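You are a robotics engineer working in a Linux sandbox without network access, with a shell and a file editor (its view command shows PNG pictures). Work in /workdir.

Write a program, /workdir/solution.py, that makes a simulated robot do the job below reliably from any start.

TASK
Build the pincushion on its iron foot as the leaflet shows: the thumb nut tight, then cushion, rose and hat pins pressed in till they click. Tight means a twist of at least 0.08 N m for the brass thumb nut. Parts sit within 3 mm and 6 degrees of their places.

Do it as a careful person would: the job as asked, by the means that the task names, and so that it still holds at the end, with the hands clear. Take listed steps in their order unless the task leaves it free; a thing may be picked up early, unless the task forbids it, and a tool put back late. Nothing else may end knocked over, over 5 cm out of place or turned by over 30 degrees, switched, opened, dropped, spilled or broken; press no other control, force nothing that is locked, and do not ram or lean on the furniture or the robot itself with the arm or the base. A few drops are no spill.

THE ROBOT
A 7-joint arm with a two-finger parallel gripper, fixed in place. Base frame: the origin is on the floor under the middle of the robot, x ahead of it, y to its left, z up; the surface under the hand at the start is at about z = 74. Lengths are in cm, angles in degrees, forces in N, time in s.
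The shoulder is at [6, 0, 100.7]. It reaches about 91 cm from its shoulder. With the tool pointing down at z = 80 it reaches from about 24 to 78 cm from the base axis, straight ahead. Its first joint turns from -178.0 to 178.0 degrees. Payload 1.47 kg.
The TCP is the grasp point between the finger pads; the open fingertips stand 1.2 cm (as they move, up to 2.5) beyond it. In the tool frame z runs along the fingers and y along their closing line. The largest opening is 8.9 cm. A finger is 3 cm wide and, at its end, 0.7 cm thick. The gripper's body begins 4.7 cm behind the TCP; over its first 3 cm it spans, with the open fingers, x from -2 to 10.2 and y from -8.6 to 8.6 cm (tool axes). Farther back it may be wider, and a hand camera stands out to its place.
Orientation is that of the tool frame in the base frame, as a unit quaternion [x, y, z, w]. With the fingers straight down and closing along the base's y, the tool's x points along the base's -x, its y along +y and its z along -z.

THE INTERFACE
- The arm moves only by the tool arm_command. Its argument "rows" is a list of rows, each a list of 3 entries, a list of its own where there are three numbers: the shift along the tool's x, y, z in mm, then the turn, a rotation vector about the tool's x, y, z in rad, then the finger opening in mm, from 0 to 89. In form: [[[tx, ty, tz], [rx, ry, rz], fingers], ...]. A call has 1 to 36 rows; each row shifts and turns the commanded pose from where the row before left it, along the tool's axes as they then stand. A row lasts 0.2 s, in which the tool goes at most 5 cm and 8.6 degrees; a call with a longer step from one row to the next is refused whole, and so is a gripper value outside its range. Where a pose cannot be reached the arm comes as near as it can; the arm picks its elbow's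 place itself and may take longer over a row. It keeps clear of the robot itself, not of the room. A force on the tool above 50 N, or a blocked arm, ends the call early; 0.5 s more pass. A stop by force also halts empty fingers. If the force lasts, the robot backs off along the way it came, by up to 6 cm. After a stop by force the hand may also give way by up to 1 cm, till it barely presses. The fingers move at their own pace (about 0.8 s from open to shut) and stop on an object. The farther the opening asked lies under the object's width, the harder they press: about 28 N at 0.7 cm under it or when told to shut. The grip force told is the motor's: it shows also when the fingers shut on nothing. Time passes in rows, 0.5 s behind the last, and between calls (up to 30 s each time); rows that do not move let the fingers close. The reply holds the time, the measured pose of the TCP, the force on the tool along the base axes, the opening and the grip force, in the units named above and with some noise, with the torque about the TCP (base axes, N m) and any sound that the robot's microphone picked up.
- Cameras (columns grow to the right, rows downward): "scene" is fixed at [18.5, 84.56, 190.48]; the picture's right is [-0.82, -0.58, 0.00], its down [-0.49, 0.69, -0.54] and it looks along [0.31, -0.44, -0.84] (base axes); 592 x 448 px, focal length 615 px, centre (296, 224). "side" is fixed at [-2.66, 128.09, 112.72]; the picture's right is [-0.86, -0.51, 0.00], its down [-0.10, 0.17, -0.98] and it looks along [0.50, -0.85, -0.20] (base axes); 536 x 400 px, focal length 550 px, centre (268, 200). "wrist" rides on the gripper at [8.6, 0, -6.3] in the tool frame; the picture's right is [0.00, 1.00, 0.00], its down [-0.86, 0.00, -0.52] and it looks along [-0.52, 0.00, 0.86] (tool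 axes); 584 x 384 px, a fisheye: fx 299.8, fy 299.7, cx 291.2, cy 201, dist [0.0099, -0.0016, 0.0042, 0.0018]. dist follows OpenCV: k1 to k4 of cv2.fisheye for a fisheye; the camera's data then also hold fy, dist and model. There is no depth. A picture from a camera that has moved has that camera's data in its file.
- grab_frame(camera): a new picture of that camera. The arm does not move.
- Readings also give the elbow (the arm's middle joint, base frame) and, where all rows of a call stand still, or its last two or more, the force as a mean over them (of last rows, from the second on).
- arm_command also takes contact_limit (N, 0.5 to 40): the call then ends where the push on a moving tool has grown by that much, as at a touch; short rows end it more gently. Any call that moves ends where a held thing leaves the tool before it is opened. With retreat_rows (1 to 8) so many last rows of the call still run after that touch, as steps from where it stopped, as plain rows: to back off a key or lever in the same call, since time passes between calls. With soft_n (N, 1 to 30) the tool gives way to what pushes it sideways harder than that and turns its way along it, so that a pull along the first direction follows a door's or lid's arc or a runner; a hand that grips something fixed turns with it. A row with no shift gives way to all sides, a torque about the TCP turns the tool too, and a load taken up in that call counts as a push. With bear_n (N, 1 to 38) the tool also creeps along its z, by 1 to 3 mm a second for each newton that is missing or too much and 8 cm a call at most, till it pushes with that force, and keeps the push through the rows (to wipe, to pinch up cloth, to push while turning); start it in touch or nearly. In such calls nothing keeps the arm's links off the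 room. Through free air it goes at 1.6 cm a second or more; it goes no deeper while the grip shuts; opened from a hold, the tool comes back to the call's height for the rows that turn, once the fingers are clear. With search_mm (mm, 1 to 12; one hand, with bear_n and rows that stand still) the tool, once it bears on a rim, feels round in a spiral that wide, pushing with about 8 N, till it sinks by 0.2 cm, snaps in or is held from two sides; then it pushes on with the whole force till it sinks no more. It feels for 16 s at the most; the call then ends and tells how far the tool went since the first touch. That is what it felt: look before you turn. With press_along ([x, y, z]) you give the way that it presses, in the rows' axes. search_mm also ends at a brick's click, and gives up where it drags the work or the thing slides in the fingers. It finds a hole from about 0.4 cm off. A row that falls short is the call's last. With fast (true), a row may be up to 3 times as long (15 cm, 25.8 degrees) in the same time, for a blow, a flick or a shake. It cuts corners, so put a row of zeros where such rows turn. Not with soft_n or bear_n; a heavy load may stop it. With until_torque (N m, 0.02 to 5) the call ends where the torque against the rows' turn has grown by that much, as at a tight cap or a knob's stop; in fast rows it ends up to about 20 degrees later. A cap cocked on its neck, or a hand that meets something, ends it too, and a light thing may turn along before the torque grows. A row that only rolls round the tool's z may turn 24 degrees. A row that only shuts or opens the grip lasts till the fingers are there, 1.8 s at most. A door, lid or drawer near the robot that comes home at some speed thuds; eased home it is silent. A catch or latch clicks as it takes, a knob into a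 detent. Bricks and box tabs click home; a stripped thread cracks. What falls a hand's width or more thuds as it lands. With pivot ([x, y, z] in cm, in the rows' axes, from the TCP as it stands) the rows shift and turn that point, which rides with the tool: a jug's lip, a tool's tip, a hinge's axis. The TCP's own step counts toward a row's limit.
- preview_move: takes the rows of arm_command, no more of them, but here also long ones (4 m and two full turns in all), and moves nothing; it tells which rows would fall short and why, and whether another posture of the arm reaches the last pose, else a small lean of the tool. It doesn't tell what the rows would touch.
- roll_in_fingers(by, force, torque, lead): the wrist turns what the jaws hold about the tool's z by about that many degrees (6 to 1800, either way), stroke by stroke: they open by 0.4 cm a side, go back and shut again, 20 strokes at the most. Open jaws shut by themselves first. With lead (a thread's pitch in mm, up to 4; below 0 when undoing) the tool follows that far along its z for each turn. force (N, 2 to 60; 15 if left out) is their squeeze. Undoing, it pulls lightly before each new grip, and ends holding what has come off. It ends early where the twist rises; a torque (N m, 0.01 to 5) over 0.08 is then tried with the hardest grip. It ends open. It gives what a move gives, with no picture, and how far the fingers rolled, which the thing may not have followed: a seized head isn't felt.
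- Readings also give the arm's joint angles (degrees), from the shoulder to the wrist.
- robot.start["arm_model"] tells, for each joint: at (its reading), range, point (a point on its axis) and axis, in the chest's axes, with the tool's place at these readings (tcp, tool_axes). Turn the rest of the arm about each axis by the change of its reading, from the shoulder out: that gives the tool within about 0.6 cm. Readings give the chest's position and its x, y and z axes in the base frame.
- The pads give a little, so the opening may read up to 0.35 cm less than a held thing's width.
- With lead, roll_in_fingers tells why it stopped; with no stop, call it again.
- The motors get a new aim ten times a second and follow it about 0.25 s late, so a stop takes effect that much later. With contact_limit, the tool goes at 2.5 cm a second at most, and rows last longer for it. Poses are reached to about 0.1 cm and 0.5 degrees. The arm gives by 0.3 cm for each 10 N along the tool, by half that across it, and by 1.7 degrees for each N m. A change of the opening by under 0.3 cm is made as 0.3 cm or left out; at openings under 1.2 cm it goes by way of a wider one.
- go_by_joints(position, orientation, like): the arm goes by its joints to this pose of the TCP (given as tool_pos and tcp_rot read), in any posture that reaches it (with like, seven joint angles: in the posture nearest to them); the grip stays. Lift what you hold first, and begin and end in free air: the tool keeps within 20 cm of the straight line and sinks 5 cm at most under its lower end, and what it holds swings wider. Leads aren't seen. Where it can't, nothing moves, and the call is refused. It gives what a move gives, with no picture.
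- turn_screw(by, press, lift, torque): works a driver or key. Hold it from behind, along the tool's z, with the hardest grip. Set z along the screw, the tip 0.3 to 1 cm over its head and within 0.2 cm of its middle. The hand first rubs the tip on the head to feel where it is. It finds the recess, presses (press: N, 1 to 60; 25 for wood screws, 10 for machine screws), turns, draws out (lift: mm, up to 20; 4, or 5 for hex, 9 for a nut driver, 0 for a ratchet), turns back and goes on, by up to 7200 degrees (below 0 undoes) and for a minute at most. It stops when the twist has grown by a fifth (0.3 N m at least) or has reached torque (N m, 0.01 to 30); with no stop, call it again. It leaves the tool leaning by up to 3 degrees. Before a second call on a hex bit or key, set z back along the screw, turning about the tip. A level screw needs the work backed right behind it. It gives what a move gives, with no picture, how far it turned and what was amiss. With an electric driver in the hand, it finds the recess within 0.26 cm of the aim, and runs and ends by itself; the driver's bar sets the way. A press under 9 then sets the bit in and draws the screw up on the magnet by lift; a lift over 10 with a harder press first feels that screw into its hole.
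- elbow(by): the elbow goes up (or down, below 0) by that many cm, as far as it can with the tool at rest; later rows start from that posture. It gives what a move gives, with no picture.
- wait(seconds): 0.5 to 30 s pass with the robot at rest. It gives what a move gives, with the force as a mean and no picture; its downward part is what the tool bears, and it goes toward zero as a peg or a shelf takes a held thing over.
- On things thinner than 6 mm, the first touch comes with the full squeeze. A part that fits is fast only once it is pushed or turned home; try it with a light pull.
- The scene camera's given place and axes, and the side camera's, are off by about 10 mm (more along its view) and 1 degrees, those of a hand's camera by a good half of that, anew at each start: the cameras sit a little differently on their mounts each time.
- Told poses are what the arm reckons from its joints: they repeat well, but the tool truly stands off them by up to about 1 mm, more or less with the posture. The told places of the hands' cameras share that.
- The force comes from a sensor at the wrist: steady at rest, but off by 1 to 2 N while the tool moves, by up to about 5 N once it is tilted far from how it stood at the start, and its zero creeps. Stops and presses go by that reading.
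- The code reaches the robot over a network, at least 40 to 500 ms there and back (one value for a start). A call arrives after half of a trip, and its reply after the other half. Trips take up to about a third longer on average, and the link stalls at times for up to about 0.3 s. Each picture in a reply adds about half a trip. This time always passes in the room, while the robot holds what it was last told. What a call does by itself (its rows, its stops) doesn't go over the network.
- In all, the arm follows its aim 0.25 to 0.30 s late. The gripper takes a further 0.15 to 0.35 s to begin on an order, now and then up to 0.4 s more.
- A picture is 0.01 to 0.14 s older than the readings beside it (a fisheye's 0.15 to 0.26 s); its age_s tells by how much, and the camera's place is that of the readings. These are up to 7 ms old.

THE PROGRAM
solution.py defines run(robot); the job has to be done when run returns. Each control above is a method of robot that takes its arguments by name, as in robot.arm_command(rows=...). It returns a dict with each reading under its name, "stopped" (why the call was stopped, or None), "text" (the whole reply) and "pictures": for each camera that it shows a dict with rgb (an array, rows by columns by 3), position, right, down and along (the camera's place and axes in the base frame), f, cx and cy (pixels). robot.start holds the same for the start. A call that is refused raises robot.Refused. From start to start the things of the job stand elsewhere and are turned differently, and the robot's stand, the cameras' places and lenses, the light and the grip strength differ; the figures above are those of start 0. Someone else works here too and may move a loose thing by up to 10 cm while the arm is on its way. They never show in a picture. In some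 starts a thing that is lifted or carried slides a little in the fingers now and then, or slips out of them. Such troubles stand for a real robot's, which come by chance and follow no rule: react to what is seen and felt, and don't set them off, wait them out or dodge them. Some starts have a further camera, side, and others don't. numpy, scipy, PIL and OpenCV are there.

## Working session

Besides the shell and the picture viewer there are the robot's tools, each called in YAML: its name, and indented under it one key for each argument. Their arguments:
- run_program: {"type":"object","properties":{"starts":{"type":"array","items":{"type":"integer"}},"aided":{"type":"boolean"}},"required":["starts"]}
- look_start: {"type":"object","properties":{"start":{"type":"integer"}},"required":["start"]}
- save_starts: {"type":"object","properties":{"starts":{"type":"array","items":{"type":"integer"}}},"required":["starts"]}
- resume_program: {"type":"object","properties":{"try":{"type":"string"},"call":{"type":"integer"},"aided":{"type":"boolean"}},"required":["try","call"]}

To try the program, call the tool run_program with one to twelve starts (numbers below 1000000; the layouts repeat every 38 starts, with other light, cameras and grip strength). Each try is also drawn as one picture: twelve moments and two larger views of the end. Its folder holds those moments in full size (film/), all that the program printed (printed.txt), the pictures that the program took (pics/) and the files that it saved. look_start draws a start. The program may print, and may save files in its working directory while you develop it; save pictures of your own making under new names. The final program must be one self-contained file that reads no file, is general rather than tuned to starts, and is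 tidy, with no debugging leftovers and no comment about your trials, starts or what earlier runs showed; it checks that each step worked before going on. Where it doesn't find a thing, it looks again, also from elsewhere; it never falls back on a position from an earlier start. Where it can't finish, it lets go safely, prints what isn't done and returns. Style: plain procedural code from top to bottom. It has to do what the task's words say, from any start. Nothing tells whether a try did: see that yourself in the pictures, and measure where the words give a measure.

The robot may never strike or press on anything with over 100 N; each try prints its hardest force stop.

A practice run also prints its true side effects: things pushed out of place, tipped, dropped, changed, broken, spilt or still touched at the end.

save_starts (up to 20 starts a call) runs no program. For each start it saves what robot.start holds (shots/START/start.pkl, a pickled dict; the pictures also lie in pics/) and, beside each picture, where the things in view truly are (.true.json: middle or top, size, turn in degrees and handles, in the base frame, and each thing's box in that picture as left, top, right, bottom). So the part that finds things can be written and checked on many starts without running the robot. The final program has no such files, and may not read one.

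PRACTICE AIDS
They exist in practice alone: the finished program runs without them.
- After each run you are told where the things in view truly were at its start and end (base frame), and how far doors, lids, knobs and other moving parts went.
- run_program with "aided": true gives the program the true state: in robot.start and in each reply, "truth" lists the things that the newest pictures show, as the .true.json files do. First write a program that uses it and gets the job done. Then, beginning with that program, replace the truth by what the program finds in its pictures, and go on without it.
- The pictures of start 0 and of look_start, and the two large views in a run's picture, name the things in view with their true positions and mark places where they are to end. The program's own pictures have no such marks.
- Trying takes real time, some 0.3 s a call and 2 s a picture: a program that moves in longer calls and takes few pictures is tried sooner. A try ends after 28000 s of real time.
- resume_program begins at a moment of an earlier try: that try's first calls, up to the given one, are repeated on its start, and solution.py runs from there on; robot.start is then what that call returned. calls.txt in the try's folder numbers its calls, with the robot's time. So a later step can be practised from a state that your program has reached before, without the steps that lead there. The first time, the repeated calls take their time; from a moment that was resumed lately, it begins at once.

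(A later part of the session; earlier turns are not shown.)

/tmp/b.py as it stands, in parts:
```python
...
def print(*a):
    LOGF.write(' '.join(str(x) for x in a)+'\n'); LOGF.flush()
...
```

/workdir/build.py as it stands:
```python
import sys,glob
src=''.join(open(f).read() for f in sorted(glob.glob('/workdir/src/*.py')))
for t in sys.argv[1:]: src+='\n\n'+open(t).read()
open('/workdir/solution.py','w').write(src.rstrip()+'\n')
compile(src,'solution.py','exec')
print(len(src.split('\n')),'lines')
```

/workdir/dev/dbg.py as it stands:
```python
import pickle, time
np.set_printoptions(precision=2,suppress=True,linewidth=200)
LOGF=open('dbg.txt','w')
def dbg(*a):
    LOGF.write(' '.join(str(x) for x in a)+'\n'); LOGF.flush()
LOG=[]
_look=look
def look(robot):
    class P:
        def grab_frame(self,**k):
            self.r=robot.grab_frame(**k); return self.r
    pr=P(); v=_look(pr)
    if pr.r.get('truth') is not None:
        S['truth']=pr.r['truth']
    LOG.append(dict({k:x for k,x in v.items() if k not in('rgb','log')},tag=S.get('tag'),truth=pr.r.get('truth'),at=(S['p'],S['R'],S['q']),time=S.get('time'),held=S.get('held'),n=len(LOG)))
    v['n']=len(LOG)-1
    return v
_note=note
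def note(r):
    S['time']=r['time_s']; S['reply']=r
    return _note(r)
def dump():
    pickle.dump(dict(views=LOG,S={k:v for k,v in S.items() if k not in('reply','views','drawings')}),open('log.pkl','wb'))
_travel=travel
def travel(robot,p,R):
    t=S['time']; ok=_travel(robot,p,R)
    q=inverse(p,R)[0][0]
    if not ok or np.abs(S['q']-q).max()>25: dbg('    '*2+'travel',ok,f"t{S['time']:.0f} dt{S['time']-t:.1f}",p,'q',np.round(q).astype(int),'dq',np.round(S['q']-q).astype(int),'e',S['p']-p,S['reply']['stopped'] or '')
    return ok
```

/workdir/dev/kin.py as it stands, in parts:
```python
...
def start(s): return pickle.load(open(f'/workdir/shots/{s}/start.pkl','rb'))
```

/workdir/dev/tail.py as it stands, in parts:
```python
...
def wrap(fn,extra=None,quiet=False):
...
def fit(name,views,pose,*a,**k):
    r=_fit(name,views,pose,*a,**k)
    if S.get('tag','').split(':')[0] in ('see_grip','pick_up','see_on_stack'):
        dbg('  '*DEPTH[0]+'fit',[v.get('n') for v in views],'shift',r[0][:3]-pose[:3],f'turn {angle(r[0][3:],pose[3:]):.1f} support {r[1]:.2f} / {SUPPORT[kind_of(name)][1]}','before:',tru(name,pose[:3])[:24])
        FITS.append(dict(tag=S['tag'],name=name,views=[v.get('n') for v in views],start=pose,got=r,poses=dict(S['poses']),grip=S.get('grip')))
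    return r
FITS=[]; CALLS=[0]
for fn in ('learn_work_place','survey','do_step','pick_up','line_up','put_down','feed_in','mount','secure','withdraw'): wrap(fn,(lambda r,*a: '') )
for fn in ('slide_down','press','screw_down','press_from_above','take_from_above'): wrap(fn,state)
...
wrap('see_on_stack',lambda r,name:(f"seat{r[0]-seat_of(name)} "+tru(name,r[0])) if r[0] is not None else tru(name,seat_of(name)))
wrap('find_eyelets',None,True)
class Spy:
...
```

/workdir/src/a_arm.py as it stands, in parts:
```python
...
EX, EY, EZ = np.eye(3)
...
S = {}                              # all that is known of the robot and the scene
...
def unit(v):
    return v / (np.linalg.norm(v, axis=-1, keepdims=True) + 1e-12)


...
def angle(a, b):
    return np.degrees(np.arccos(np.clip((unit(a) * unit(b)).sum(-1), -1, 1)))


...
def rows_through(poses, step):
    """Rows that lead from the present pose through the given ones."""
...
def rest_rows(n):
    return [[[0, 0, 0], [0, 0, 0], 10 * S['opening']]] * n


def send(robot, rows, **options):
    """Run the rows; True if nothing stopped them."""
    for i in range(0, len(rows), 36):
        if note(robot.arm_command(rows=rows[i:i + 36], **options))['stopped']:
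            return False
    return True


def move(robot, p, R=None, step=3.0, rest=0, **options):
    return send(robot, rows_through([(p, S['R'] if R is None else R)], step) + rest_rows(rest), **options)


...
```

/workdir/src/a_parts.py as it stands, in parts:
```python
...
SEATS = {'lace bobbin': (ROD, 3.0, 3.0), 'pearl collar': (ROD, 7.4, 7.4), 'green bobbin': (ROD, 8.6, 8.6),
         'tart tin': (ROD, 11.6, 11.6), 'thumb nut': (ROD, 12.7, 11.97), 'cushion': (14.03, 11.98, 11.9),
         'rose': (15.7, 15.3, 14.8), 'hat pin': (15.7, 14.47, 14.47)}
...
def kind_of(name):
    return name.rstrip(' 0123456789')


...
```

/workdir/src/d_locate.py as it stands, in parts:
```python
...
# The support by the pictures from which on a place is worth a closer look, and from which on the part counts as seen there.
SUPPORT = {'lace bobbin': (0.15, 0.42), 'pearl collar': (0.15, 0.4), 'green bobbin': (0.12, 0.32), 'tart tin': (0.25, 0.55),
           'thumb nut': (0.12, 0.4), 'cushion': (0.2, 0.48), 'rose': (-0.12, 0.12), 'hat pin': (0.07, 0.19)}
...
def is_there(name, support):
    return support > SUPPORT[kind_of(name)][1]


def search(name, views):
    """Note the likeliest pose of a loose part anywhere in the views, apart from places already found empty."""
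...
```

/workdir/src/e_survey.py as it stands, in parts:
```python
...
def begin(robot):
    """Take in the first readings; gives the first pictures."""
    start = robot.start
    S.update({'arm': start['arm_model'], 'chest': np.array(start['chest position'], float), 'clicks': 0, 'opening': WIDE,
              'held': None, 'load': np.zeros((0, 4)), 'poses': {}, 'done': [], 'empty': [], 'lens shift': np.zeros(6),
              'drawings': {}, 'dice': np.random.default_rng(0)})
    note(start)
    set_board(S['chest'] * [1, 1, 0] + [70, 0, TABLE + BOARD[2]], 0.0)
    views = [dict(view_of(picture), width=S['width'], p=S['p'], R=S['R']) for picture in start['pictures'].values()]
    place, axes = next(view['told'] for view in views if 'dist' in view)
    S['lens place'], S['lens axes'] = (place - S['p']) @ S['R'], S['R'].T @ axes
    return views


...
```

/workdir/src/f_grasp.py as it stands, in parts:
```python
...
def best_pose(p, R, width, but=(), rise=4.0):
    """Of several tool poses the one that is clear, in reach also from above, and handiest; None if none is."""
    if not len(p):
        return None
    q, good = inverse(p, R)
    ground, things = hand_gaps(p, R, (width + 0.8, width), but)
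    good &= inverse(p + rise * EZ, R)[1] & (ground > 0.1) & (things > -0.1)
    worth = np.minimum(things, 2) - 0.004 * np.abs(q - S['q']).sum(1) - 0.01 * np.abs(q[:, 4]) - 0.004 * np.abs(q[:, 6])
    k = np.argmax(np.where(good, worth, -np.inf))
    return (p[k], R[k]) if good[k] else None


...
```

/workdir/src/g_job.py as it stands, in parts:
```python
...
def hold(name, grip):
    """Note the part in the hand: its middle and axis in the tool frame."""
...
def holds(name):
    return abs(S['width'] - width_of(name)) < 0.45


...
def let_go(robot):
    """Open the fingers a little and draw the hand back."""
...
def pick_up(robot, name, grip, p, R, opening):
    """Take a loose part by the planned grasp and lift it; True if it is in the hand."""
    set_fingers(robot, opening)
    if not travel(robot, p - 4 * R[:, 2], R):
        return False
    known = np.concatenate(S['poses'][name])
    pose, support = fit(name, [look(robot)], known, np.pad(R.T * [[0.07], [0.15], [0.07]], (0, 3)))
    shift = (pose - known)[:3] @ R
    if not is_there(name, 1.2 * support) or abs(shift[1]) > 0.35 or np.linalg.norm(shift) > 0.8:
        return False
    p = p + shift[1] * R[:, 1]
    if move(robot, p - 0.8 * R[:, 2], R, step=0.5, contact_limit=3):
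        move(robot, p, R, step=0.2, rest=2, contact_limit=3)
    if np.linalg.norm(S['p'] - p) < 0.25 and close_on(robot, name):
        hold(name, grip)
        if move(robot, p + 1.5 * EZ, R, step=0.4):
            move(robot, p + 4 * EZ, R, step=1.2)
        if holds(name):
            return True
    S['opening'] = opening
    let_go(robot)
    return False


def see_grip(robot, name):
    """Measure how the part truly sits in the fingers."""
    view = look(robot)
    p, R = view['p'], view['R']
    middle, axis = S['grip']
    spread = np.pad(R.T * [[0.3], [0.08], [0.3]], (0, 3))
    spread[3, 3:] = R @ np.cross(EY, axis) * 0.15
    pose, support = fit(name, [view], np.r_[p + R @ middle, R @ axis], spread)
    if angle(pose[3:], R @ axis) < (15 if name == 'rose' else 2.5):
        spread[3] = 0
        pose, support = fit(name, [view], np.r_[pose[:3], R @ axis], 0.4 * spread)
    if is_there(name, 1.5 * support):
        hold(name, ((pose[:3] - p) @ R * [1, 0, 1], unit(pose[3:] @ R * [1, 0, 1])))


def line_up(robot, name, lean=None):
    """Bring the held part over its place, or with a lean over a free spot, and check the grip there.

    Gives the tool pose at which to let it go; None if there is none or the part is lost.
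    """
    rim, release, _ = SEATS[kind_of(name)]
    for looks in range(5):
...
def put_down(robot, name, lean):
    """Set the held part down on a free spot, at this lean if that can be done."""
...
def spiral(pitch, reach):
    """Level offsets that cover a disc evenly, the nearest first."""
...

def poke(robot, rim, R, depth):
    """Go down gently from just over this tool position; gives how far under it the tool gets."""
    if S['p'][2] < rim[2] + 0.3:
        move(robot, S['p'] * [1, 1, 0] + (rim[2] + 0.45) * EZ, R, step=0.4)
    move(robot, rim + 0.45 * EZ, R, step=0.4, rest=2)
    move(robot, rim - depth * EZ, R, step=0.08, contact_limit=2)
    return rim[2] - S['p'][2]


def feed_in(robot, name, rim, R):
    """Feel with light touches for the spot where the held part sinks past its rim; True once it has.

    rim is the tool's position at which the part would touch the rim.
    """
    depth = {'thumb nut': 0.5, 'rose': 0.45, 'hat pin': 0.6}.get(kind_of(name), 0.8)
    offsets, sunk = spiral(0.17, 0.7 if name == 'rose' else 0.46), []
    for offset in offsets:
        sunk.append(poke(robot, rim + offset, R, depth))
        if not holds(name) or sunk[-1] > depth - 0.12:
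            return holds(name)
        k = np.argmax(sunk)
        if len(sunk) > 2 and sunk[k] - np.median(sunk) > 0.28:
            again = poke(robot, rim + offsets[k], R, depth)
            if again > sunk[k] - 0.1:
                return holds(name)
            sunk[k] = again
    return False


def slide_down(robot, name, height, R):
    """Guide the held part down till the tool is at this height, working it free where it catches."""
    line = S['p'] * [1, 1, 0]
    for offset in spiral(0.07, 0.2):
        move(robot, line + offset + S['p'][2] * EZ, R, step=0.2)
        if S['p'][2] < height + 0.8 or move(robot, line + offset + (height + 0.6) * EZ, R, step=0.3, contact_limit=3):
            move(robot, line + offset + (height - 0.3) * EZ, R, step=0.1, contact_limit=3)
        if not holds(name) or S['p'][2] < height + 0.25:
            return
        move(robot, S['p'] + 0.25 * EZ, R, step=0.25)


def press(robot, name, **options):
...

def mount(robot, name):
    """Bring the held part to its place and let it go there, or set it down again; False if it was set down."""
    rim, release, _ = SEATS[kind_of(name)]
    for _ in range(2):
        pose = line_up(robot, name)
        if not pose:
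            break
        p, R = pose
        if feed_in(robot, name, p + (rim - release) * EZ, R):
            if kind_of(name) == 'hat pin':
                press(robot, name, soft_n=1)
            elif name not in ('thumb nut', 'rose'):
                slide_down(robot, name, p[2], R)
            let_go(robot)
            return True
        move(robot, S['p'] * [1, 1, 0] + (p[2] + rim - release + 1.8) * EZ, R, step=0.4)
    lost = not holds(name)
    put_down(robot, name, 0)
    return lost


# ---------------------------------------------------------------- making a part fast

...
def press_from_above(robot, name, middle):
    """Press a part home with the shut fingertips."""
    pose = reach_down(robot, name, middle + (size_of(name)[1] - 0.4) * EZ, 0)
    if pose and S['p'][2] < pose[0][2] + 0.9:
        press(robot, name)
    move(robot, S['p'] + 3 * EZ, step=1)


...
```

View /tmp/a.png

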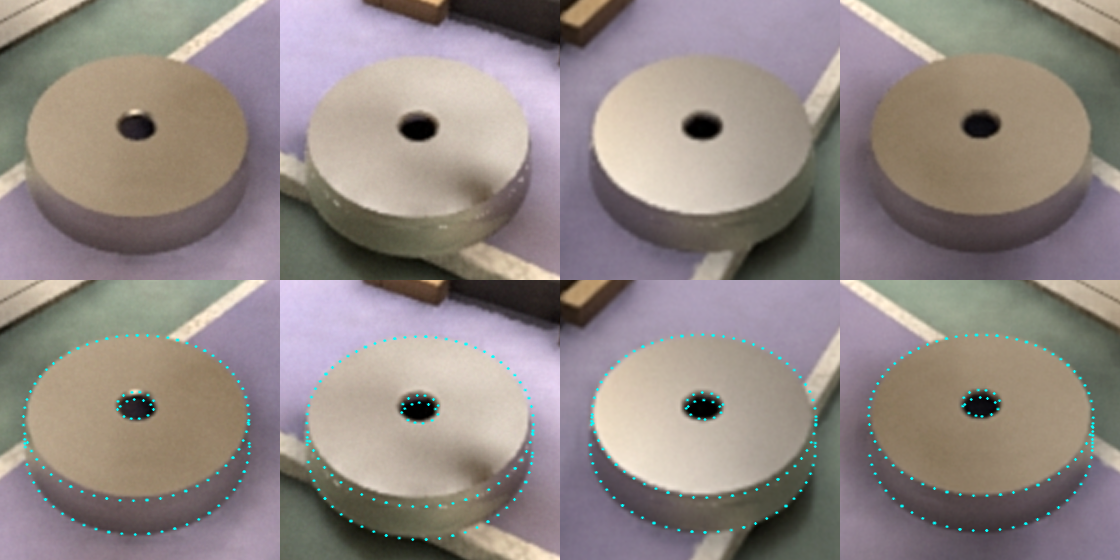

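```bash
cd /workdir && python3 - <<'E'
def sub(f,a,b):
    s=open(f).read(); assert a in s,(f,a); open(f,'w').write(s.replace(a,b))
def swap(f,name,new):
    import re
    s=open(f).read(); i=s.index('def '+name+'('); m=re.search(r'\n\n\n(def |# ---|[A-Z]+ = )',s[i:]); j=i+m.start() if m else len(s)
    open(f,'w').write(s[:i]+new.strip('\n')+(s[j:] if m else '\n'))
g='src/g_job.py'
sub('src/d_locate.py',"'tart tin': (0.25, 0.55)","'tart tin': (0.18, 0.33)")
sub(g,'''    pose, support = fit(name, [look(robot)], known, np.pad(R.T * [[0.07], [0.15], [0.07]], (0, 3)))
    shift = (pose - known)[:3] @ R
    if not is_there(name, 1.2 * support) or abs(shift[1]) > 0.35 or np.linalg.norm(shift) > 0.8:
        return False
    p = p + shift[1] * R[:, 1]
''','''    pose, support = fit(name, [look(robot)], known, np.diag([0.15, 0.15, 0, 0, 0, 0]))
    shift = (pose - known)[:3]
    if not is_there(name, 1.2 * support) or np.linalg.norm(shift) > 0.6:
        return False
    p = p + 0.5 * shift
''')
swap(g,'see_grip','''
def see_grip(robot, name):
    """Measure how the part sits in the fingers; gives by how much it has shifted or tipped there, in cm at its rim."""
    view = look(robot)
    p, R = view['p'], view['R']
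    known = np.r_[p + R @ S['grip'][0], R @ S['grip'][1]]

    def change(poses):
        return np.linalg.norm(poses[..., :3] - known[:3], axis=-1) + angle(poses[..., 3:], known[3:]) / 30

    spread = np.pad(R.T * [[0.25], [0.05], [0.25]], (0, 3))
    spread[3, 3:] = 0.12 * np.cross(R[:, 1], known[3:])
    pose, support = fit(name, [view], known, spread, False, lambda poses: -0.12 * change(poses), 0.2)
    if angle(pose[3:], known[3:]) < (15 if name == 'rose' else 3):
        spread[3] = 0
        pose, support = fit(name, [view], np.r_[pose[:3], known[3:]], 0.4 * spread, False, lambda poses: -0.12 * change(poses), 0.2)
    if not is_there(name, 1.5 * support):
        return 0.0
    hold(name, ((pose[:3] - p) @ R * [1, 0, 1], unit(pose[3:] @ R * [1, 0, 1])))
    return change(pose)
''')
swap(g,'poke','''
def poke(robot, rim, R, depth):
    """Go down gently from just over this tool position; gives how far under it the tool gets."""
    lift = [(S['p'] * [1, 1, 0] + (rim[2] + 0.4) * EZ, R)] * int(S['p'][2] < rim[2] + 0.3)
    send(robot, rows_through(lift + [(rim + 0.4 * EZ, R)], 0.4) + rest_rows(1))
    move(robot, rim - depth * EZ, R, step=0.1, contact_limit=2)
    return rim[2] - S['p'][2]
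''')
swap(g,'feed_in','''
def feed_in(robot, name, rim, R):
    """Feel with light touches for the spot where the held part sinks past its rim; True once it has.

    rim is the tool's position at which the part would touch the rim. What the hand had to go aside is kept as its aim.
    """
    depth = {'thumb nut': 0.5, 'rose': 0.45, 'hat pin': 0.6}.get(kind_of(name), 0.8)
    offsets, sunk = S['aim'] + spiral(0.15, 0.7 if name == 'rose' else 0.5), []
    for offset in offsets:
        sunk.append(poke(robot, rim + offset, R, depth))
        k = np.argmax(sunk)
        caught = len(sunk) > 3 and sunk[k] - np.median(sunk) > 0.28
        if caught and k < len(sunk) - 1:
            sunk[k] = poke(robot, rim + offsets[k], R, depth)
        if not holds(name):
            return False
        if sunk[k] > depth - 0.12 or (caught and sunk[k] - np.median(sunk) > 0.28):
            if name != 'rose':
                S['aim'] = S['aim'] + 0.7 * ((S['p'] - rim) * [1, 1, 0] - S['aim'])
            return True
    return False
''')
swap(g,'slide_down','''
def slide_down(robot, name, height, R):
    """Guide the held part down till the tool is at this height, working it free where it catches."""
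    line = S['p'] * [1, 1, 0]
    for offset in spiral(0.07, 0.2):
        goals = [(line + offset + max(min(S['p'][2], z), height - 0.3) * EZ, R) for z in (np.inf, height + 0.6)]
        if send(robot, rows_through(goals, 0.3), contact_limit=4, soft_n=1.5):
            move(robot, S['p'] * [1, 1, 0] + (height - 0.3) * EZ, S['R'], step=0.1, contact_limit=3)
        if not holds(name) or S['p'][2] < height + 0.25:
            return
        move(robot, S['p'] + 0.25 * EZ, R, step=0.25)
''')
swap(g,'press','''
def press(robot, name):
    """Push straight down, harder step by step, till the part clicks; then ease off."""
    down = (-EZ @ S['R']).tolist()
    for force in (16, 22, 26, 30, 35) if name == 'cushion' else (6, 9, 12, 16, 20, 25):
        if not S['clicks']:
            send(robot, rest_rows(8), bear_n=force, press_along=down, soft_n=1.2)
    send(robot, rest_rows(8), bear_n=1, press_along=down, soft_n=1.2)
''')
sub(g,"press(robot, name, soft_n=1)","press(robot, name)")
sub(g,"        if feed_in(robot, name, p + (rim - release) * EZ, R):","        if feed_in(robot, name, p + (rim - release) * EZ, R) and see_grip(robot, name) < 0.7:")
sub('src/e_survey.py',"'drawings': {},","'aim': np.zeros(3), 'drawings': {},")
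sub('src/f_grasp.py',"- 0.004 * np.abs(q - S['q']).sum(1) - 0.01 * np.abs(q[:, 4]) - 0.004 * np.abs(q[:, 6])","- 0.002 * np.abs(q - S['q']).sum(1) - 0.01 * np.abs(q[:, 4]) - 0.006 * np.abs(q[:, 6])")
sub('dev/tail.py',"'put_down','feed_in','mount'","'put_down','mount'")
sub('dev/tail.py',"wrap('find_eyelets',None,True)","wrap('find_eyelets',None,True); wrap('feed_in',lambda r,name,rim,R:f\"offset {S['p']-rim} aim {S['aim']} j7 {S['q'][6]}\")")
open('dev/edit.py','w').write('''import re
def sub(f,a,b):
    f='/workdir/'+f; s=open(f).read(); assert a in s,(f,a); open(f,'w').write(s.replace(a,b))
def swap(f,name,new):
    f='/workdir/'+f; s=open(f).read(); i=s.index('def '+name+'('); m=re.search(r'\\n\\n\\n(def |# ---|[A-Z]+ = )',s[i:]); j=i+m.start() if m else len(s)
    open(f,'w').write(s[:i]+new.strip('\\n')+(s[j:] if m else '\\n'))
''')
E
cat > dev/brief.py <<'E'
import sys,re,glob
for d in sorted(x for a in sys.argv[1:] for x in glob.glob(a)):
    out=[]; cur=''; pokes=0
    for l in open(d+'/dbg.txt'):
        s=l.strip(); w=s.split()
        if s.startswith('> do_step'): out.append(cur); cur=f"  {' '.join(w[5:])[:9]}@{w[4]}:"
        elif s.startswith('< survey') and cur: cur+=' SURVEY'
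        elif s.startswith('< find '):
            m=re.search(r'err (\[.*?\]).*tilt (\d+)',s)
            if w[4]!='True': cur+=' NOTFOUND'
            elif m:
                e=max(abs(float(x)) for x in m[1][1:-1].split())
                cur+=(f' err{e:.1f}' if e>.25 else '')+(f' t{m[2]}' if int(m[2])>3 else '')
        elif s.startswith('< plan_grasp'):
            if w[4]=='None': cur+=' NOPLAN'
            elif not s.endswith('None)'): cur+=' LEAN'+w[-1][:-1]
        elif s.startswith('< pick_up'): cur+=' pick' if w[4]=='True' else ' NOPICK'
        elif s.startswith('< poke'): pokes+=1
        elif s.startswith('< see_grip'): cur+=' g'+(w[4] if float(w[4])>.35 or float(w[4])==0 else '')
        elif s.startswith('< feed_in'): cur+=f" {'in' if w[4]=='True' else 'NOTIN'}{pokes}"; pokes=0
        elif s.startswith('< put_down'): cur+=' PUT'
        elif s.startswith('< line_up') and w[4]=='None': cur+=' NOLINE'
        elif s.startswith('< see_on_stack'): cur+=' seen' if not w[4].startswith('(None') else ' UNSEEN'
        elif s.startswith('< take_from_above'): cur+=' take' if w[4]=='True' else ' NOTAKE'
        elif s.startswith('< screw_down'): cur+=' tight' if w[4]=='True' else ' NOTTIGHT'
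        elif s.startswith('< press '): cur+=' click' if w[-1]!='0' else ' NOCLICK'
        elif s.startswith('travel False'): cur+=' NOWAY'
        elif s.startswith('!'):
            if 'left the tool' in s: cur+=' SLIP'
            elif 'contact_limit' not in s and 'bear_n' not in s and 'roll_in' not in s: cur+=' !'+s[-60:]
            elif re.search('thud|crack',s): cur+=' THUD'
        elif s.startswith('< do_step') and w[4]!='True': cur+=' FAILED'
    out.append(cur)
    usual=re.compile(r' (pick g( g)? in[1-4] g( click)? seen|pick g( g)? in[1-4] g seen( take (tight )?seen)?( click seen)?)$')
    print(d,open(d+'/printed.txt').read().replace('\n',' '))
    for o in out:
        if o and not usual.fullmatch(o.split(':',1)[1]): print(o[:420])
E
python3 build.py dev/dbg.py dev/tail.py
```

```text
1529 lines
```

```bash
cd /workdir && python3 - <<'E'
exec(open('dev/edit.py').read())
g='src/g_job.py'
swap(g,'feed_in','''
def feed_in(robot, name, rim, R):
    """Feel with light touches for the spot where the held part sinks past its rim; True once it has.

    rim is the tool's position at which the part should touch the rim; a first touch beside the hole tells its true height.
    """
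    depth = {'thumb nut': 0.5, 'rose': 0.47, 'hat pin': 0.6}.get(kind_of(name), 0.8)
    beside = np.cross(S['eyelets'], EZ) if kind_of(name) == 'hat pin' else R[:, 1]
    lower = poke(robot, rim + S['aim'] + 0.52 * beside, R, 0.9)
    if lower > 0.75:
        return False
    for offset in spiral(0.15, 0.7 if name == 'rose' else 0.5):
        if not holds(name):
            break
        if poke(robot, rim + S['aim'] + offset - lower * EZ, R, depth) > depth - 0.17 and holds(name):
            if name != 'rose':
                S['aim'] = 0.3 * S['aim'] + 0.7 * (S['p'] - rim) * [1, 1, 0]
            return True
    return False
''')
swap(g,'mount','''
def mount(robot, name):
    """Bring the held part to its place and let it go there, or else set it down again; False if it was set down."""
    rim, release, _ = SEATS[kind_of(name)]
    for _ in range(3):
        pose = line_up(robot, name)
        if not pose:
            break
        p, R = pose
        if feed_in(robot, name, p + (rim - release) * EZ, R) and see_grip(robot, name) < 0.7:
            if kind_of(name) == 'hat pin':
                press(robot, name)
            elif name not in ('thumb nut', 'rose'):
                slide_down(robot, name, p[2], R)
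            if S['clicks'] or kind_of(name) != 'hat pin':
                let_go(robot)
                return True
        move(robot, S['p'] * [1, 1, 0] + (p[2] + rim - release + 1.8) * EZ, R, step=0.4)
    lost = not holds(name)
    put_down(robot, name, 0)
    return lost
''')
sub('dev/brief.py',"in[1-4] g( click)? seen|pick g( g)? in[1-4] g","in[2-5] g( click)? seen|pick g( g)? in[2-5] g")
E
python3 build.py dev/dbg.py dev/tail.py
```

```text
1528 lines
```

run_program:
  starts: [0,7,18,21,2,5,9,16,27,34,36,4]
  aided: true

```text
start 0: the program ran to its end; ended at 1187 s after 474 calls; force stops 0; side effects: none; picture: runs/018_start0/film.png
truly, at the start (base frame, cm): lace bobbin middle [61.4, 42.5, 77.3], turned -100.0 degrees; pearl collar middle [55.1, 48.5, 75.7], turned 18.0 degrees; green ribbon bobbin middle [71.8, 25.5, 76.6], turned -177.0 degrees; tart tin middle [68.8, 17.4, 75.7], turned -7.0 degrees; brass thumb nut middle [73.2, 9.7, 75.0], turned 106.0 degrees; velvet cushion middle [64.9, -2.6, 75.9], turned 142.0 degrees; ivory paper rose middle [47.3, 51.9, 76.2], turned 146.0 degrees; pearl hat pin middle [54.0, 8.5, 78.4], turned -90.0 degrees; pearl hat pin middle [54.0, 3.7, 78.4], turned -90.0 degrees; cream t-shirt middle [59.3, -34.1, 77.2], its own corners (two of the hem, then the upper outer ends) [[51.4, -34.5, 74.1], [58.6, -33.7, 74.1], [64.2, -43.9, 74.1], [53.8, -26.4, 74.1]], the middle of its top edge [67.7, -36.3, 74.5], 21% lying open
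truly, at the end (base frame, cm): lace bobbin middle [59.5, 28.0, 80.3], turned -113.0 degrees; pearl collar middle [59.5, 28.0, 83.1], turned 57.0 degrees; green ribbon bobbin middle [59.5, 28.0, 85.2], turned 165.0 degrees; tart tin middle [59.5, 27.9, 87.3], turned 8.0 degrees; brass thumb nut middle [59.5, 28.0, 88.1], turned 136.0 degrees; velvet cushion middle [59.5, 27.9, 88.9], turned -89.0 degrees; ivory paper rose middle [59.4, 27.9, 91.0], turned 114.0 degrees; pearl hat pin middle [59.5, 25.9, 92.6], turned -71.0 degrees; pearl hat pin middle [59.5, 30.0, 92.6], turned -58.0 degrees; iron foot middle [59.5, 28.0, 81.7], turned -91.0 degrees; lilac project board middle [59.5, 28.0, 75.3], turned -90.0 degrees
The pincushion is built.
t 1187

start 7: the program ran to its end; ended at 1277 s after 513 calls; force stops 0; side effects: none; picture: runs/018_start7/film.png
truly, at the start (base frame, cm): lace bobbin middle [58.1, 53.4, 76.2], turned -152.0 degrees; pearl collar middle [54.3, 36.8, 75.7], turned 85.0 degrees; green ribbon bobbin middle [53.7, 31.4, 76.6], turned -127.0 degrees; tart tin middle [65.5, 11.0, 75.7], turned -90.0 degrees; brass thumb nut middle [71.7, 2.9, 76.1], turned 121.0 degrees; velvet cushion middle [67.1, -4.9, 77.0], turned -126.0 degrees; ivory paper rose middle [44.0, 30.1, 75.1], turned 147.0 degrees; pearl hat pin middle [54.0, 3.5, 78.4], turned -90.0 degrees; pearl hat pin middle [54.0, -1.3, 78.4], turned -90.0 degrees; iron foot middle [59.5, 23.0, 81.7], turned -90.0 degrees; lilac project board middle [59.5, 23.0, 75.3], turned -90.0 degrees
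truly, at the end (base frame, cm): lace bobbin middle [59.5, 23.0, 80.3], turned -172.0 degrees; pearl collar middle [59.5, 23.1, 83.1], turned 54.0 degrees; green ribbon bobbin middle [59.5, 23.1, 85.2], turned 170.0 degrees; tart tin middle [59.5, 23.0, 87.3], turned -90.0 degrees; brass thumb nut middle [59.5, 23.0, 88.1], turned -180.0 degrees; velvet cushion middle [59.5, 23.0, 88.9], turned -93.0 degrees; ivory paper rose middle [59.4, 23.0, 91.0], turned 130.0 degrees; pearl hat pin middle [59.4, 21.0, 92.6], turned -60.0 degrees; pearl hat pin middle [59.6, 25.1, 92.6], turned -59.0 degrees; iron foot middle [59.5, 23.0, 81.7], turned -90.0 degrees; lilac project board middle [59.5, 23.0, 75.3], turned -90.0 degrees
The pincushion is built.
t 1277

start 18: the program ran to its end; ended at 1169 s after 444 calls; force stops 0; side effects: none; picture: runs/018_start18/film.png
truly, at the start (base frame, cm): lace bobbin middle [67.3, 34.7, 77.3], turned -9.0 degrees; pearl collar middle [65.3, 16.0, 75.7], turned -133.0 degrees; green ribbon bobbin middle [71.8, 19.5, 76.6], turned 3.0 degrees; tart tin middle [66.9, -4.6, 75.7], turned -95.0 degrees; brass thumb nut middle [65.5, -12.5, 76.1], turned -90.0 degrees; velvet cushion middle [54.5, -4.0, 77.0], turned -90.0 degrees; ivory paper rose middle [42.9, 13.2, 75.1], turned -96.0 degrees; pearl hat pin middle [54.0, -11.5, 78.4], turned -90.0 degrees; pearl hat pin middle [54.0, -16.3, 78.4], turned -90.0 degrees; iron foot middle [59.5, 8.0, 81.7], turned -90.0 degrees; lilac project board middle [59.5, 8.0, 75.3], turned -90.0 degrees
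truly, at the end (base frame, cm): lace bobbin middle [59.5, 8.0, 80.3], turned -22.0 degrees; pearl collar middle [59.6, 7.9, 83.1], turned -178.0 degrees; green ribbon bobbin middle [59.6, 8.0, 85.2], turned -20.0 degrees; tart tin middle [59.6, 8.0, 87.3], turned -79.0 degrees; brass thumb nut middle [59.6, 8.0, 88.1], turned -62.0 degrees; velvet cushion middle [59.6, 8.0, 88.9], turned -90.0 degrees; ivory paper rose middle [59.7, 8.0, 91.0], turned -98.0 degrees; pearl hat pin middle [59.6, 5.9, 92.7], turned -80.0 degrees; pearl hat pin middle [59.6, 10.1, 92.6], turned -33.0 degrees; iron foot middle [59.6, 8.0, 81.7], turned -90.0 degrees; lilac project board middle [59.5, 8.0, 75.3], turned -90.0 degrees
The pincushion is built.
t 1169

start 21: the program ran to its end; ended at 1096 s after 451 calls; force stops 0; side effects: none; picture: runs/018_start21/film.png
truly, at the start (base frame, cm): lace bobbin middle [69.2, 13.0, 77.3], turned -83.0 degrees; pearl collar middle [63.9, 29.0, 75.7], turned -176.0 degrees; green ribbon bobbin middle [68.9, 4.2, 76.6], turned -120.0 degrees; tart tin middle [65.5, -4.0, 75.7], turned -90.0 degrees; brass thumb nut middle [69.0, -12.5, 76.1], turned -94.0 degrees; velvet cushion middle [62.5, -19.4, 77.0], turned 20.0 degrees; ivory paper rose middle [43.6, 20.3, 75.1], turned 73.0 degrees; pearl hat pin middle [54.0, -11.5, 78.4], turned -90.0 degrees; pearl hat pin middle [54.0, -16.3, 78.4], turned -90.0 degrees; iron foot middle [59.5, 8.0, 81.7], turned -90.0 degrees; lilac project board middle [59.5, 8.0, 75.3], turned -90.0 degrees
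truly, at the end (base frame, cm): lace bobbin middle [59.5, 8.1, 80.3], turned -79.0 degrees; pearl collar middle [59.5, 8.1, 83.1], turned 168.0 degrees; green ribbon bobbin middle [59.5, 8.1, 85.2], turned -120.0 degrees; tart tin middle [59.5, 8.1, 87.3], turned -73.0 degrees; brass thumb nut middle [59.5, 8.0, 88.1], turned -66.0 degrees; velvet cushion middle [59.5, 8.1, 88.9], turned 92.0 degrees; ivory paper rose middle [59.4, 8.1, 91.0], turned 53.0 degrees; pearl hat pin middle [59.6, 6.0, 92.6], turned -76.0 degrees; pearl hat pin middle [59.5, 10.1, 92.6], turned -33.0 degrees; iron foot middle [59.5, 8.0, 81.7], turned -91.0 degrees; lilac project board middle [59.5, 8.0, 75.3], turned -90.0 degrees
The pincushion is built.
t 1096

start 2: the program ran to its end; ended at 1445 s after 508 calls; force stops 0; side effects: none; picture: runs/018_start2/film.png
truly, at the start (base frame, cm): lace bobbin middle [68.4, 20.0, 77.3], turned -105.0 degrees; pearl collar middle [68.5, 33.3, 75.7], turned -13.0 degrees; green ribbon bobbin middle [60.1, 26.8, 76.6], turned -112.0 degrees; tart tin middle [70.6, -5.8, 75.7], turned 17.0 degrees; brass thumb nut middle [75.5, -14.2, 75.0], turned 64.0 degrees; velvet cushion middle [61.5, -24.7, 75.9], turned -62.0 degrees; ivory paper rose middle [50.5, 32.5, 76.2], turned 38.0 degrees; pearl hat pin middle [54.0, -11.5, 78.4], turned -90.0 degrees; pearl hat pin middle [54.0, -16.3, 78.4], turned -90.0 degrees; iron foot middle [59.5, 8.0, 81.7], turned -90.0 degrees; lilac project board middle [59.5, 8.0, 75.3], turned -90.0 degrees
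truly, at the end (base frame, cm): lace bobbin middle [59.5, 8.0, 80.3], turned -109.0 degrees; pearl collar middle [59.5, 8.0, 83.1], turned -27.0 degrees; green ribbon bobbin middle [59.5, 8.0, 85.2], turned -130.0 degrees; tart tin middle [59.5, 8.0, 87.3], turned 50.0 degrees; brass thumb nut middle [59.5, 8.0, 88.1], turned 118.0 degrees; velvet cushion middle [59.5, 8.0, 88.9], turned -91.0 degrees; ivory paper rose middle [59.5, 8.1, 91.0], turned -31.0 degrees; pearl hat pin middle [59.5, 6.0, 92.6], turned -64.0 degrees; pearl hat pin middle [59.6, 10.1, 92.6], turned -33.0 degrees; iron foot middle [59.5, 8.0, 81.7], turned -91.0 degrees; lilac project board middle [59.5, 8.0, 75.3], turned -90.0 degrees
The pincushion is built.
t 1444

start 5: the program ran to its end; ended at 1113 s after 442 calls; force stops 0; side effects: none; picture: runs/018_start5/film.png
truly, at the start (base frame, cm): lace bobbin middle [63.2, 40.0, 76.2], turned -1.0 degrees; pearl collar middle [70.9, 26.6, 75.7], turned -14.0 degrees; green ribbon bobbin middle [62.2, 25.1, 76.6], turned 13.0 degrees; tart tin middle [64.0, -4.9, 75.7], turned 175.0 degrees; brass thumb nut middle [71.6, -4.8, 76.1], turned -127.0 degrees; velvet cushion middle [70.6, -19.1, 77.0], turned -115.0 degrees; ivory paper rose middle [45.8, 16.2, 74.9], turned 21.0 degrees; pearl hat pin middle [54.0, -11.5, 78.4], turned -90.0 degrees; pearl hat pin middle [54.0, -16.3, 78.4], turned -90.0 degrees; iron foot middle [59.5, 8.0, 81.7], turned -90.0 degrees; lilac project board middle [59.5, 8.0, 75.3], turned -90.0 degrees
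truly, at the end (base frame, cm): lace bobbin middle [59.5, 7.9, 80.3], turned -71.0 degrees; pearl collar middle [59.5, 8.0, 83.1], turned -28.0 degrees; green ribbon bobbin middle [59.5, 7.9, 85.2], turned -1.0 degrees; tart tin middle [59.5, 7.9, 87.3], turned -170.0 degrees; brass thumb nut middle [59.5, 8.0, 88.1], turned -72.0 degrees; velvet cushion middle [59.5, 7.9, 88.9], turned -90.0 degrees; ivory paper rose middle [59.5, 8.0, 91.0], turned -8.0 degrees; pearl hat pin middle [59.6, 5.8, 92.6], turned -79.0 degrees; pearl hat pin middle [59.5, 10.0, 92.6], turned -31.0 degrees; iron foot middle [59.5, 8.0, 81.7], turned -90.0 degrees; lilac project board middle [59.5, 8.0, 75.3], turned -90.0 degrees
The pincushion is built.
t 1113

start 9: the program ran to its end; ended at 1177 s after 483 calls; force stops 0; side effects: none; picture: runs/018_start9/film.png
truly, at the start (base frame, cm): lace bobbin middle [74.4, 4.3, 77.0], turned 153.0 degrees; pearl collar middle [69.7, -7.4, 75.7], turned 111.0 degrees; green ribbon bobbin middle [56.7, 12.2, 76.6], turned 74.0 degrees; tart tin middle [68.0, -15.7, 75.7], turned 106.0 degrees; brass thumb nut middle [69.4, -23.0, 76.1], turned 83.0 degrees; velvet cushion middle [54.5, -14.0, 77.0], turned -90.0 degrees; ivory paper rose middle [45.8, 17.2, 74.9], turned 37.0 degrees; pearl hat pin middle [54.0, -21.5, 78.4], turned -90.0 degrees; pearl hat pin middle [54.0, -26.3, 78.4], turned -90.0 degrees; iron foot middle [59.5, -2.0, 81.7], turned -90.0 degrees; lilac project board middle [59.5, -2.0, 75.3], turned -90.0 degrees
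truly, at the end (base frame, cm): lace bobbin middle [59.5, -2.0, 80.3], turned 55.0 degrees; pearl collar middle [59.5, -2.0, 83.1], turned 136.0 degrees; green ribbon bobbin middle [59.5, -2.0, 85.2], turned 53.0 degrees; tart tin middle [59.5, -1.9, 87.3], turned 103.0 degrees; brass thumb nut middle [59.5, -2.0, 88.1], turned 102.0 degrees; velvet cushion middle [59.5, -1.9, 88.9], turned -88.0 degrees; ivory paper rose middle [59.5, -1.8, 91.0], turned -9.0 degrees; pearl hat pin middle [59.6, -4.0, 92.6], turned -71.0 degrees; pearl hat pin middle [59.4, 0.1, 92.6], turned -47.0 degrees; iron foot middle [59.5, -2.0, 81.7], turned -91.0 degrees; lilac project board middle [59.5, -2.0, 75.3], turned -90.0 degrees
The pincushion is built.
t 1176

start 16: the program ran to its end; ended at 1157 s after 487 calls; force stops 0; side effects: none; picture: runs/018_start16/film.png
truly, at the start (base frame, cm): lace bobbin middle [53.3, 50.3, 77.3], turned -101.0 degrees; pearl collar middle [53.2, 14.3, 75.7], turned 156.0 degrees; green ribbon bobbin middle [64.5, 49.3, 76.6], turned 171.0 degrees; tart tin middle [65.8, 9.1, 75.7], turned 171.0 degrees; brass thumb nut middle [73.1, 5.7, 75.2], turned -36.0 degrees; velvet cushion middle [65.7, -2.4, 77.0], turned 142.0 degrees; ivory paper rose middle [45.0, 37.0, 75.0], turned -111.0 degrees; pearl hat pin middle [54.0, 3.5, 78.4], turned -90.0 degrees; pearl hat pin middle [54.0, -1.3, 78.4], turned -90.0 degrees; iron foot middle [59.5, 23.0, 81.7], turned -90.0 degrees; lilac project board middle [59.5, 23.0, 75.3], turned -90.0 degrees
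truly, at the end (base frame, cm): lace bobbin middle [59.5, 23.0, 80.3], turned -116.0 degrees; pearl collar middle [59.5, 23.0, 83.1], turned 78.0 degrees; green ribbon bobbin middle [59.5, 23.0, 85.2], turned 114.0 degrees; tart tin middle [59.5, 23.0, 87.3], turned 124.0 degrees; brass thumb nut middle [59.5, 23.0, 88.1], turned 105.0 degrees; velvet cushion middle [59.5, 23.0, 88.9], turned 88.0 degrees; ivory paper rose middle [59.4, 23.0, 91.0], turned 83.0 degrees; pearl hat pin middle [59.5, 20.9, 92.6], turned -75.0 degrees; pearl hat pin middle [59.6, 25.1, 92.6], turned -60.0 degrees; iron foot middle [59.5, 23.0, 81.7], turned -91.0 degrees; lilac project board middle [59.5, 23.0, 75.3], turned -90.0 degrees
The pincushion is built.
t 1157

start 27: the program ran to its end; ended at 64 s after 31 calls; force stops 0; side effects: none; picture: runs/018_start27/film.png
truly, at the start (base frame, cm): lace bobbin middle [62.6, 51.0, 76.2], turned -11.0 degrees; pearl collar middle [67.5, 24.4, 75.7], turned 32.0 degrees; green ribbon bobbin middle [70.6, 32.2, 76.6], turned 160.0 degrees; tart tin middle [64.1, -3.8, 75.7], turned -125.0 degrees; brass thumb nut middle [71.9, -1.1, 76.1], turned -91.0 degrees; velvet cushion middle [54.5, 6.0, 77.0], turned -90.0 degrees; ivory paper rose middle [46.0, 20.6, 74.9], turned 62.0 degrees; pearl hat pin middle [54.0, -1.5, 78.4], turned -90.0 degrees; pearl hat pin middle [54.0, -6.3, 78.4], turned -90.0 degrees; iron foot middle [59.5, 18.0, 81.7], turned -90.0 degrees; lilac project board middle [59.5, 18.0, 75.3], turned -90.0 degrees
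truly, at the end (base frame, cm): lace bobbin middle [62.6, 51.0, 76.2], turned -11.0 degrees; pearl collar middle [67.5, 24.4, 75.7], turned 32.0 degrees; green ribbon bobbin middle [70.6, 32.2, 76.6], turned 160.0 degrees; tart tin middle [64.1, -3.8, 75.7], turned -125.0 degrees; brass thumb nut middle [71.9, -1.1, 76.1], turned -91.0 degrees; velvet cushion middle [54.5, 6.0, 77.0], turned -90.0 degrees; ivory paper rose middle [46.0, 20.6, 74.9], turned 62.0 degrees; pearl hat pin middle [54.0, -1.5, 78.4], turned -90.0 degrees; pearl hat pin middle [54.0, -6.3, 78.4], turned -90.0 degrees; iron foot middle [59.5, 18.0, 81.7], turned -90.0 degrees; lilac project board middle [59.5, 18.0, 75.3], turned -90.0 degrees
Not done: lace bobbin, pearl collar, green bobbin, tart tin, thumb nut, cushion, rose, hat pin 1, hat pin 2
t 63

start 34: the program ran to its end; ended at 1407 s after 551 calls; force stops 0; side effects: none; picture: runs/018_start34/film.png
truly, at the start (base frame, cm): lace bobbin middle [64.6, 39.2, 77.3], turned 92.0 degrees; pearl collar middle [55.0, 44.0, 75.7], turned 136.0 degrees; green ribbon bobbin middle [70.6, 30.4, 76.6], turned -57.0 degrees; tart tin middle [65.5, 6.0, 75.7], turned -90.0 degrees; brass thumb nut middle [67.4, -0.7, 76.1], turned -40.0 degrees; velvet cushion middle [45.9, 7.2, 76.7], turned 179.0 degrees; ivory paper rose middle [42.5, 14.3, 75.0], turned -40.0 degrees; pearl hat pin middle [54.0, -1.5, 78.4], turned -90.0 degrees; pearl hat pin middle [54.0, -6.3, 78.4], turned -90.0 degrees; cream t-shirt middle [59.3, -44.0, 77.2], its own corners (two of the hem, then the upper outer ends) [[51.4, -44.5, 74.1], [58.6, -43.6, 74.1], [64.3, -53.9, 74.1], [53.8, -36.4, 74.1]], the middle of its top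 edge [67.7, -46.3, 74.5], 21% lying open
truly, at the end (base frame, cm): lace bobbin middle [59.5, 18.0, 80.3], turned 77.0 degrees; pearl collar middle [59.5, 18.0, 83.1], turned 111.0 degrees; green ribbon bobbin middle [59.5, 18.0, 85.2], turned -72.0 degrees; tart tin middle [59.5, 18.0, 87.3], turned -51.0 degrees; brass thumb nut middle [59.5, 18.0, 88.1], turned 155.0 degrees; velvet cushion middle [59.5, 18.0, 88.9], turned -89.0 degrees; ivory paper rose middle [64.4, 2.2, 76.1], turned -151.0 degrees; pearl hat pin middle [54.0, -1.5, 78.4], turned -90.0 degrees; pearl hat pin middle [54.0, -6.3, 78.4], turned -90.0 degrees; iron foot middle [59.5, 18.0, 81.7], turned -91.0 degrees; lilac project board middle [59.5, 18.0, 75.3], turned -90.0 degrees; pincushion leaflet middle [85.5, 15.3, 87.3], turned -91.0 degrees
Not done: rose, hat pin 1, hat pin 2
t 1407

start 36: the program ran to its end; ended at 1224 s after 511 calls; force stops 0; side effects: none; picture: runs/018_start36/film.png
truly, at the start (base frame, cm): lace bobbin middle [76.5, 6.2, 77.3], turned 98.0 degrees; pearl collar middle [72.3, 29.7, 75.7], turned -86.0 degrees; green ribbon bobbin middle [67.0, 39.7, 75.7], turned -173.0 degrees; tart tin middle [75.5, -5.1, 75.7], turned 28.0 degrees; brass thumb nut middle [78.1, -11.9, 75.2], turned 71.0 degrees; velvet cushion middle [55.2, -3.2, 77.0], turned -137.0 degrees; ivory paper rose middle [53.4, 12.5, 76.2], turned -172.0 degrees; pearl hat pin middle [59.0, -11.5, 78.4], turned -90.0 degrees; pearl hat pin middle [59.0, -16.3, 78.4], turned -90.0 degrees; iron foot middle [64.5, 8.0, 81.7], turned -90.0 degrees; lilac project board middle [64.5, 8.0, 75.3], turned -90.0 degrees
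truly, at the end (base frame, cm): lace bobbin middle [64.5, 7.9, 80.3], turned 85.0 degrees; pearl collar middle [64.5, 8.0, 83.1], turned -108.0 degrees; green ribbon bobbin middle [64.5, 8.0, 85.2], turned 171.0 degrees; tart tin middle [64.5, 8.0, 87.3], turned 82.0 degrees; brass thumb nut middle [64.5, 8.0, 88.1], turned 152.0 degrees; velvet cushion middle [64.5, 8.0, 88.9], turned -90.0 degrees; ivory paper rose middle [64.5, 8.0, 91.0], turned 175.0 degrees; pearl hat pin middle [64.6, 6.0, 92.6], turned -80.0 degrees; pearl hat pin middle [64.6, 10.1, 92.6], turned -49.0 degrees; iron foot middle [64.5, 8.0, 81.7], turned -91.0 degrees; lilac project board middle [64.5, 8.0, 75.3], turned -90.0 degrees
The pincushion is built.
t 1224

start 4: the program ran to its end; ended at 1263 s after 501 calls; force stops 0; side effects: none; picture: runs/018_start4/film.png
truly, at the start (base frame, cm): lace bobbin middle [61.6, 42.5, 76.9], turned -155.0 degrees; pearl collar middle [67.9, 37.3, 75.7], turned -37.0 degrees; green ribbon bobbin middle [60.8, 32.3, 76.6], turned 11.0 degrees; tart tin middle [68.7, -2.5, 75.7], turned 86.0 degrees; brass thumb nut middle [76.8, -5.1, 76.1], turned 114.0 degrees; velvet cushion middle [72.9, -16.5, 76.6], turned -132.0 degrees; ivory paper rose middle [54.2, 27.1, 76.2], turned 90.0 degrees; pearl hat pin middle [59.0, -6.5, 78.4], turned -90.0 degrees; pearl hat pin middle [59.0, -11.3, 78.4], turned -90.0 degrees; iron foot middle [64.5, 13.0, 81.7], turned -90.0 degrees; lilac project board middle [64.5, 13.0, 75.3], turned -90.0 degrees
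truly, at the end (base frame, cm): lace bobbin middle [64.5, 13.0, 80.3], turned 131.0 degrees; pearl collar middle [64.6, 13.0, 83.1], turned -27.0 degrees; green ribbon bobbin middle [64.5, 13.1, 85.2], turned 35.0 degrees; tart tin middle [64.5, 13.0, 87.3], turned 99.0 degrees; brass thumb nut middle [64.5, 13.0, 88.1], turned -180.0 degrees; velvet cushion middle [64.5, 13.0, 88.9], turned -90.0 degrees; ivory paper rose middle [64.4, 13.0, 91.0], turned 76.0 degrees; pearl hat pin middle [64.6, 11.0, 92.6], turned -79.0 degrees; pearl hat pin middle [64.5, 15.1, 92.6], turned -33.0 degrees; iron foot middle [64.5, 13.0, 81.7], turned -91.0 degrees; lilac project board middle [64.5, 13.0, 75.3], turned -90.0 degrees
The pincushion is built.
t 1263
```

```bash
cd /workdir; python3 dev/brief.py 'runs/018_*'; echo; cut -c1-200 runs/018_start27/dbg.txt
```

```text
runs/018_start0 The pincushion is built. t 1187 
  lace bobb@20: SURVEY pick g in4 g seen
  pearl col@91: pick g in3 g0.00 seen
  tart tin@171: pick g in6 g seen
  rose@346: pick g in2 g0.00 seen click seen
runs/018_start16 The pincushion is built. t 1157 
  lace bobb@20: pick g in6 g seen
  green bob@106: NOWAY NOWAY pick g in7 g seen
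  thumb nut@191: t69 pick g in5 g seen take tight seen
  rose@327: t34 pick g in8 g seen click seen
  hat pin 2@433: pick g0.37 in9 g click seen
runs/018_start18 The pincushion is built. t 1169 
  lace bobb@20: pick g in8 g seen
  pearl col@69: pick g in3 g0.00 seen
  rose@312: pick g0.00 in5 g seen click seen
runs/018_start2 The pincushion is built. t 1444 
  lace bobb@20: pick g in7 g seen
  pearl col@67: pick g in8 g seen
  thumb nut@190: t180 LEAN105 pick g PUT t64 pick g in2 g seen take tight seen
  cushion@278: SURVEY pick g in2 g seen take seen click seen
runs/018_start21 The pincushion is built. t 1096 
  lace bobb@20: pick g in7 g seen
  pearl col@67: pick g in9 g seen
  hat pin 1@371: pick g0.43 in2 g click seen
runs/018_start27 Not done: lace bobbin, pearl collar, green bobbin, tart tin, thumb nut, cushion, rose, hat pin 1, hat pin 2 t 63 
runs/018_start34 Not done: rose, hat pin 1, hat pin 2 t 1407 
  lace bobb@20: pick g in6 g seen
  pearl col@65: pick g in8 g seen
  tart tin@153: pick g in7 g seen
  thumb nut@200: pick SLIP NOWAY NOLINE PUT UNSEEN SURVEY t180 LEAN105 pick g PUT t64 pick g in2 g0.00 seen take tight seen
  cushion@336: t23 pick g in2 g seen take seen click seen
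  rose@405: t158 LEAN90 pick g PUT t153 LEAN-90 pick g PUT t156 LEAN90 pick g SLIP PUT SURVEY t151 LEAN70 pick g PUT t34 NOWAY NOPICK NOWAY NOWAY NOWAY err1.1 t34 NOPLAN NOWAY NOWAY NOWAY NOWAY NOWAY NOWAY NOWAY NOWAY NOWAY NOWAY NOWAY NOWAY NOWAY SURVEY NOWAY NOWAY NOWAY NOWAY NOWAY NOWAY NOWAY NOWAY NOWAY SURVEY NOWAY NOWAY NOWAY NOWAY NOWAY NOWAY NOWAY NOWAY NOWAY SURVEY NOWAY NOWAY NOWAY NOWAY NOWAY NOWAY NOWAY N
runs/018_start36 The pincushion is built. t 1224 
  pearl col@61: pick g0.37 in14 g seen
  green bob@122: t90 pick g in17 g seen
  tart tin@189: pick g g in8 g seen
  thumb nut@241: t69 pick g0.46 in2 g seen take tight seen
  hat pin 1@420: pick g in7 g0.00 click seen
  hat pin 2@468: pick g0.41 in3 g click seen
runs/018_start4 The pincushion is built. t 1263 
  lace bobb@20: t22 pick g in2 g seen
  pearl col@57: NOWAY NOPICK SURVEY pick g in7 g seen
  cushion@285: t19 pick g in2 g seen take seen click seen
  hat pin 1@409: pick g in8 g click seen
runs/018_start5 The pincushion is built. t 1113 
  lace bobb@20: t90 pick g in2 g seen
  rose@305: t39 pick g in2 g seen click seen
runs/018_start7 The pincushion is built. t 1277 
  tart tin@143: SURVEY pick g in2 g seen
  thumb nut@208: pick g in6 g seen take tight seen
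  rose@346: pick g in2 g0.00 seen click seen
  hat pin 2@433: pick g g in21 g click seen
runs/018_start9 The pincushion is built. t 1176 
  lace bobb@20: t58 pick g in4 g seen
  tart tin@135: pick g in12 g seen
  rose@322: t39 pick g in14 g seen click seen
  hat pin 1@395: pick g in7 g0.00 click seen

> learn_work_place t0 call 0 
  > survey t6 call 1 
        travel True t20 dt4.8 [56.88 26.76 96.39] q [ 29  22   0  89  -4  71 -69] dq [-22   2  28   0 -11   1   7] e [ 0.03 -0.03 -0.01] 
        travel True t22 dt3.0 [51.04 41.5  96.39] q [ 44  28   0  79  -4  72 -94] dq [-25   5  36  -1 -19   4  11] e [ 0.05  0.06 -0.02] 
  < survey t46 cpu0.4 [9] 
< learn_work_place t56 cpu0.9 False 
> withdraw t56 call 29 
        travel True t63 dt5.2 [ 41.65  11.9  106.  ] q [ 18 -20   0 122   0  78 108] dq [-31  -3  25   0   9   1  -9] e [ 0.    0.02 -0.01] 
< withdraw t63 cpu0.0 None 
```

```bash
cd /workdir && ls runs/018_start27/pics | tr '\n' ' '; python3 - <<'E'
from PIL import Image
import glob,numpy as np
fs=sorted(glob.glob('/workdir/runs/018_start27/pics/*.png'))
ims=[np.array(Image.open(f).convert('RGB').resize((390,270))) for f in fs[:12]]
ims+= [ims[0]*0]*(-len(ims)%3)
Image.fromarray(np.vstack([np.hstack(ims[i:i+3]) for i in range(0,len(ims),3)])).save('/tmp/a.png')
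E
```

```text
000_scene.json 000_scene.png 000_side.json 000_side.png 000_wrist.json 000_wrist.png 005_wrist.json 005_wrist.png 008_wrist.json 008_wrist.png 010_wrist.json 010_wrist.png 013_wrist.json 013_wrist.png 016_wrist.json 016_wrist.png 018_wrist.json 018_wrist.png 021_wrist.json 021_wrist.png 024_wrist.json 024_wrist.png 027_wrist.json 027_wrist.png 029_wrist.json 029_wrist.png 030_scene.json 030_scene.png 032_wrist.json 032_wrist.png 033_scene.json 033_scene.png 035_wrist.json 035_wrist.png 036_scene.json 036_scene.png 
```

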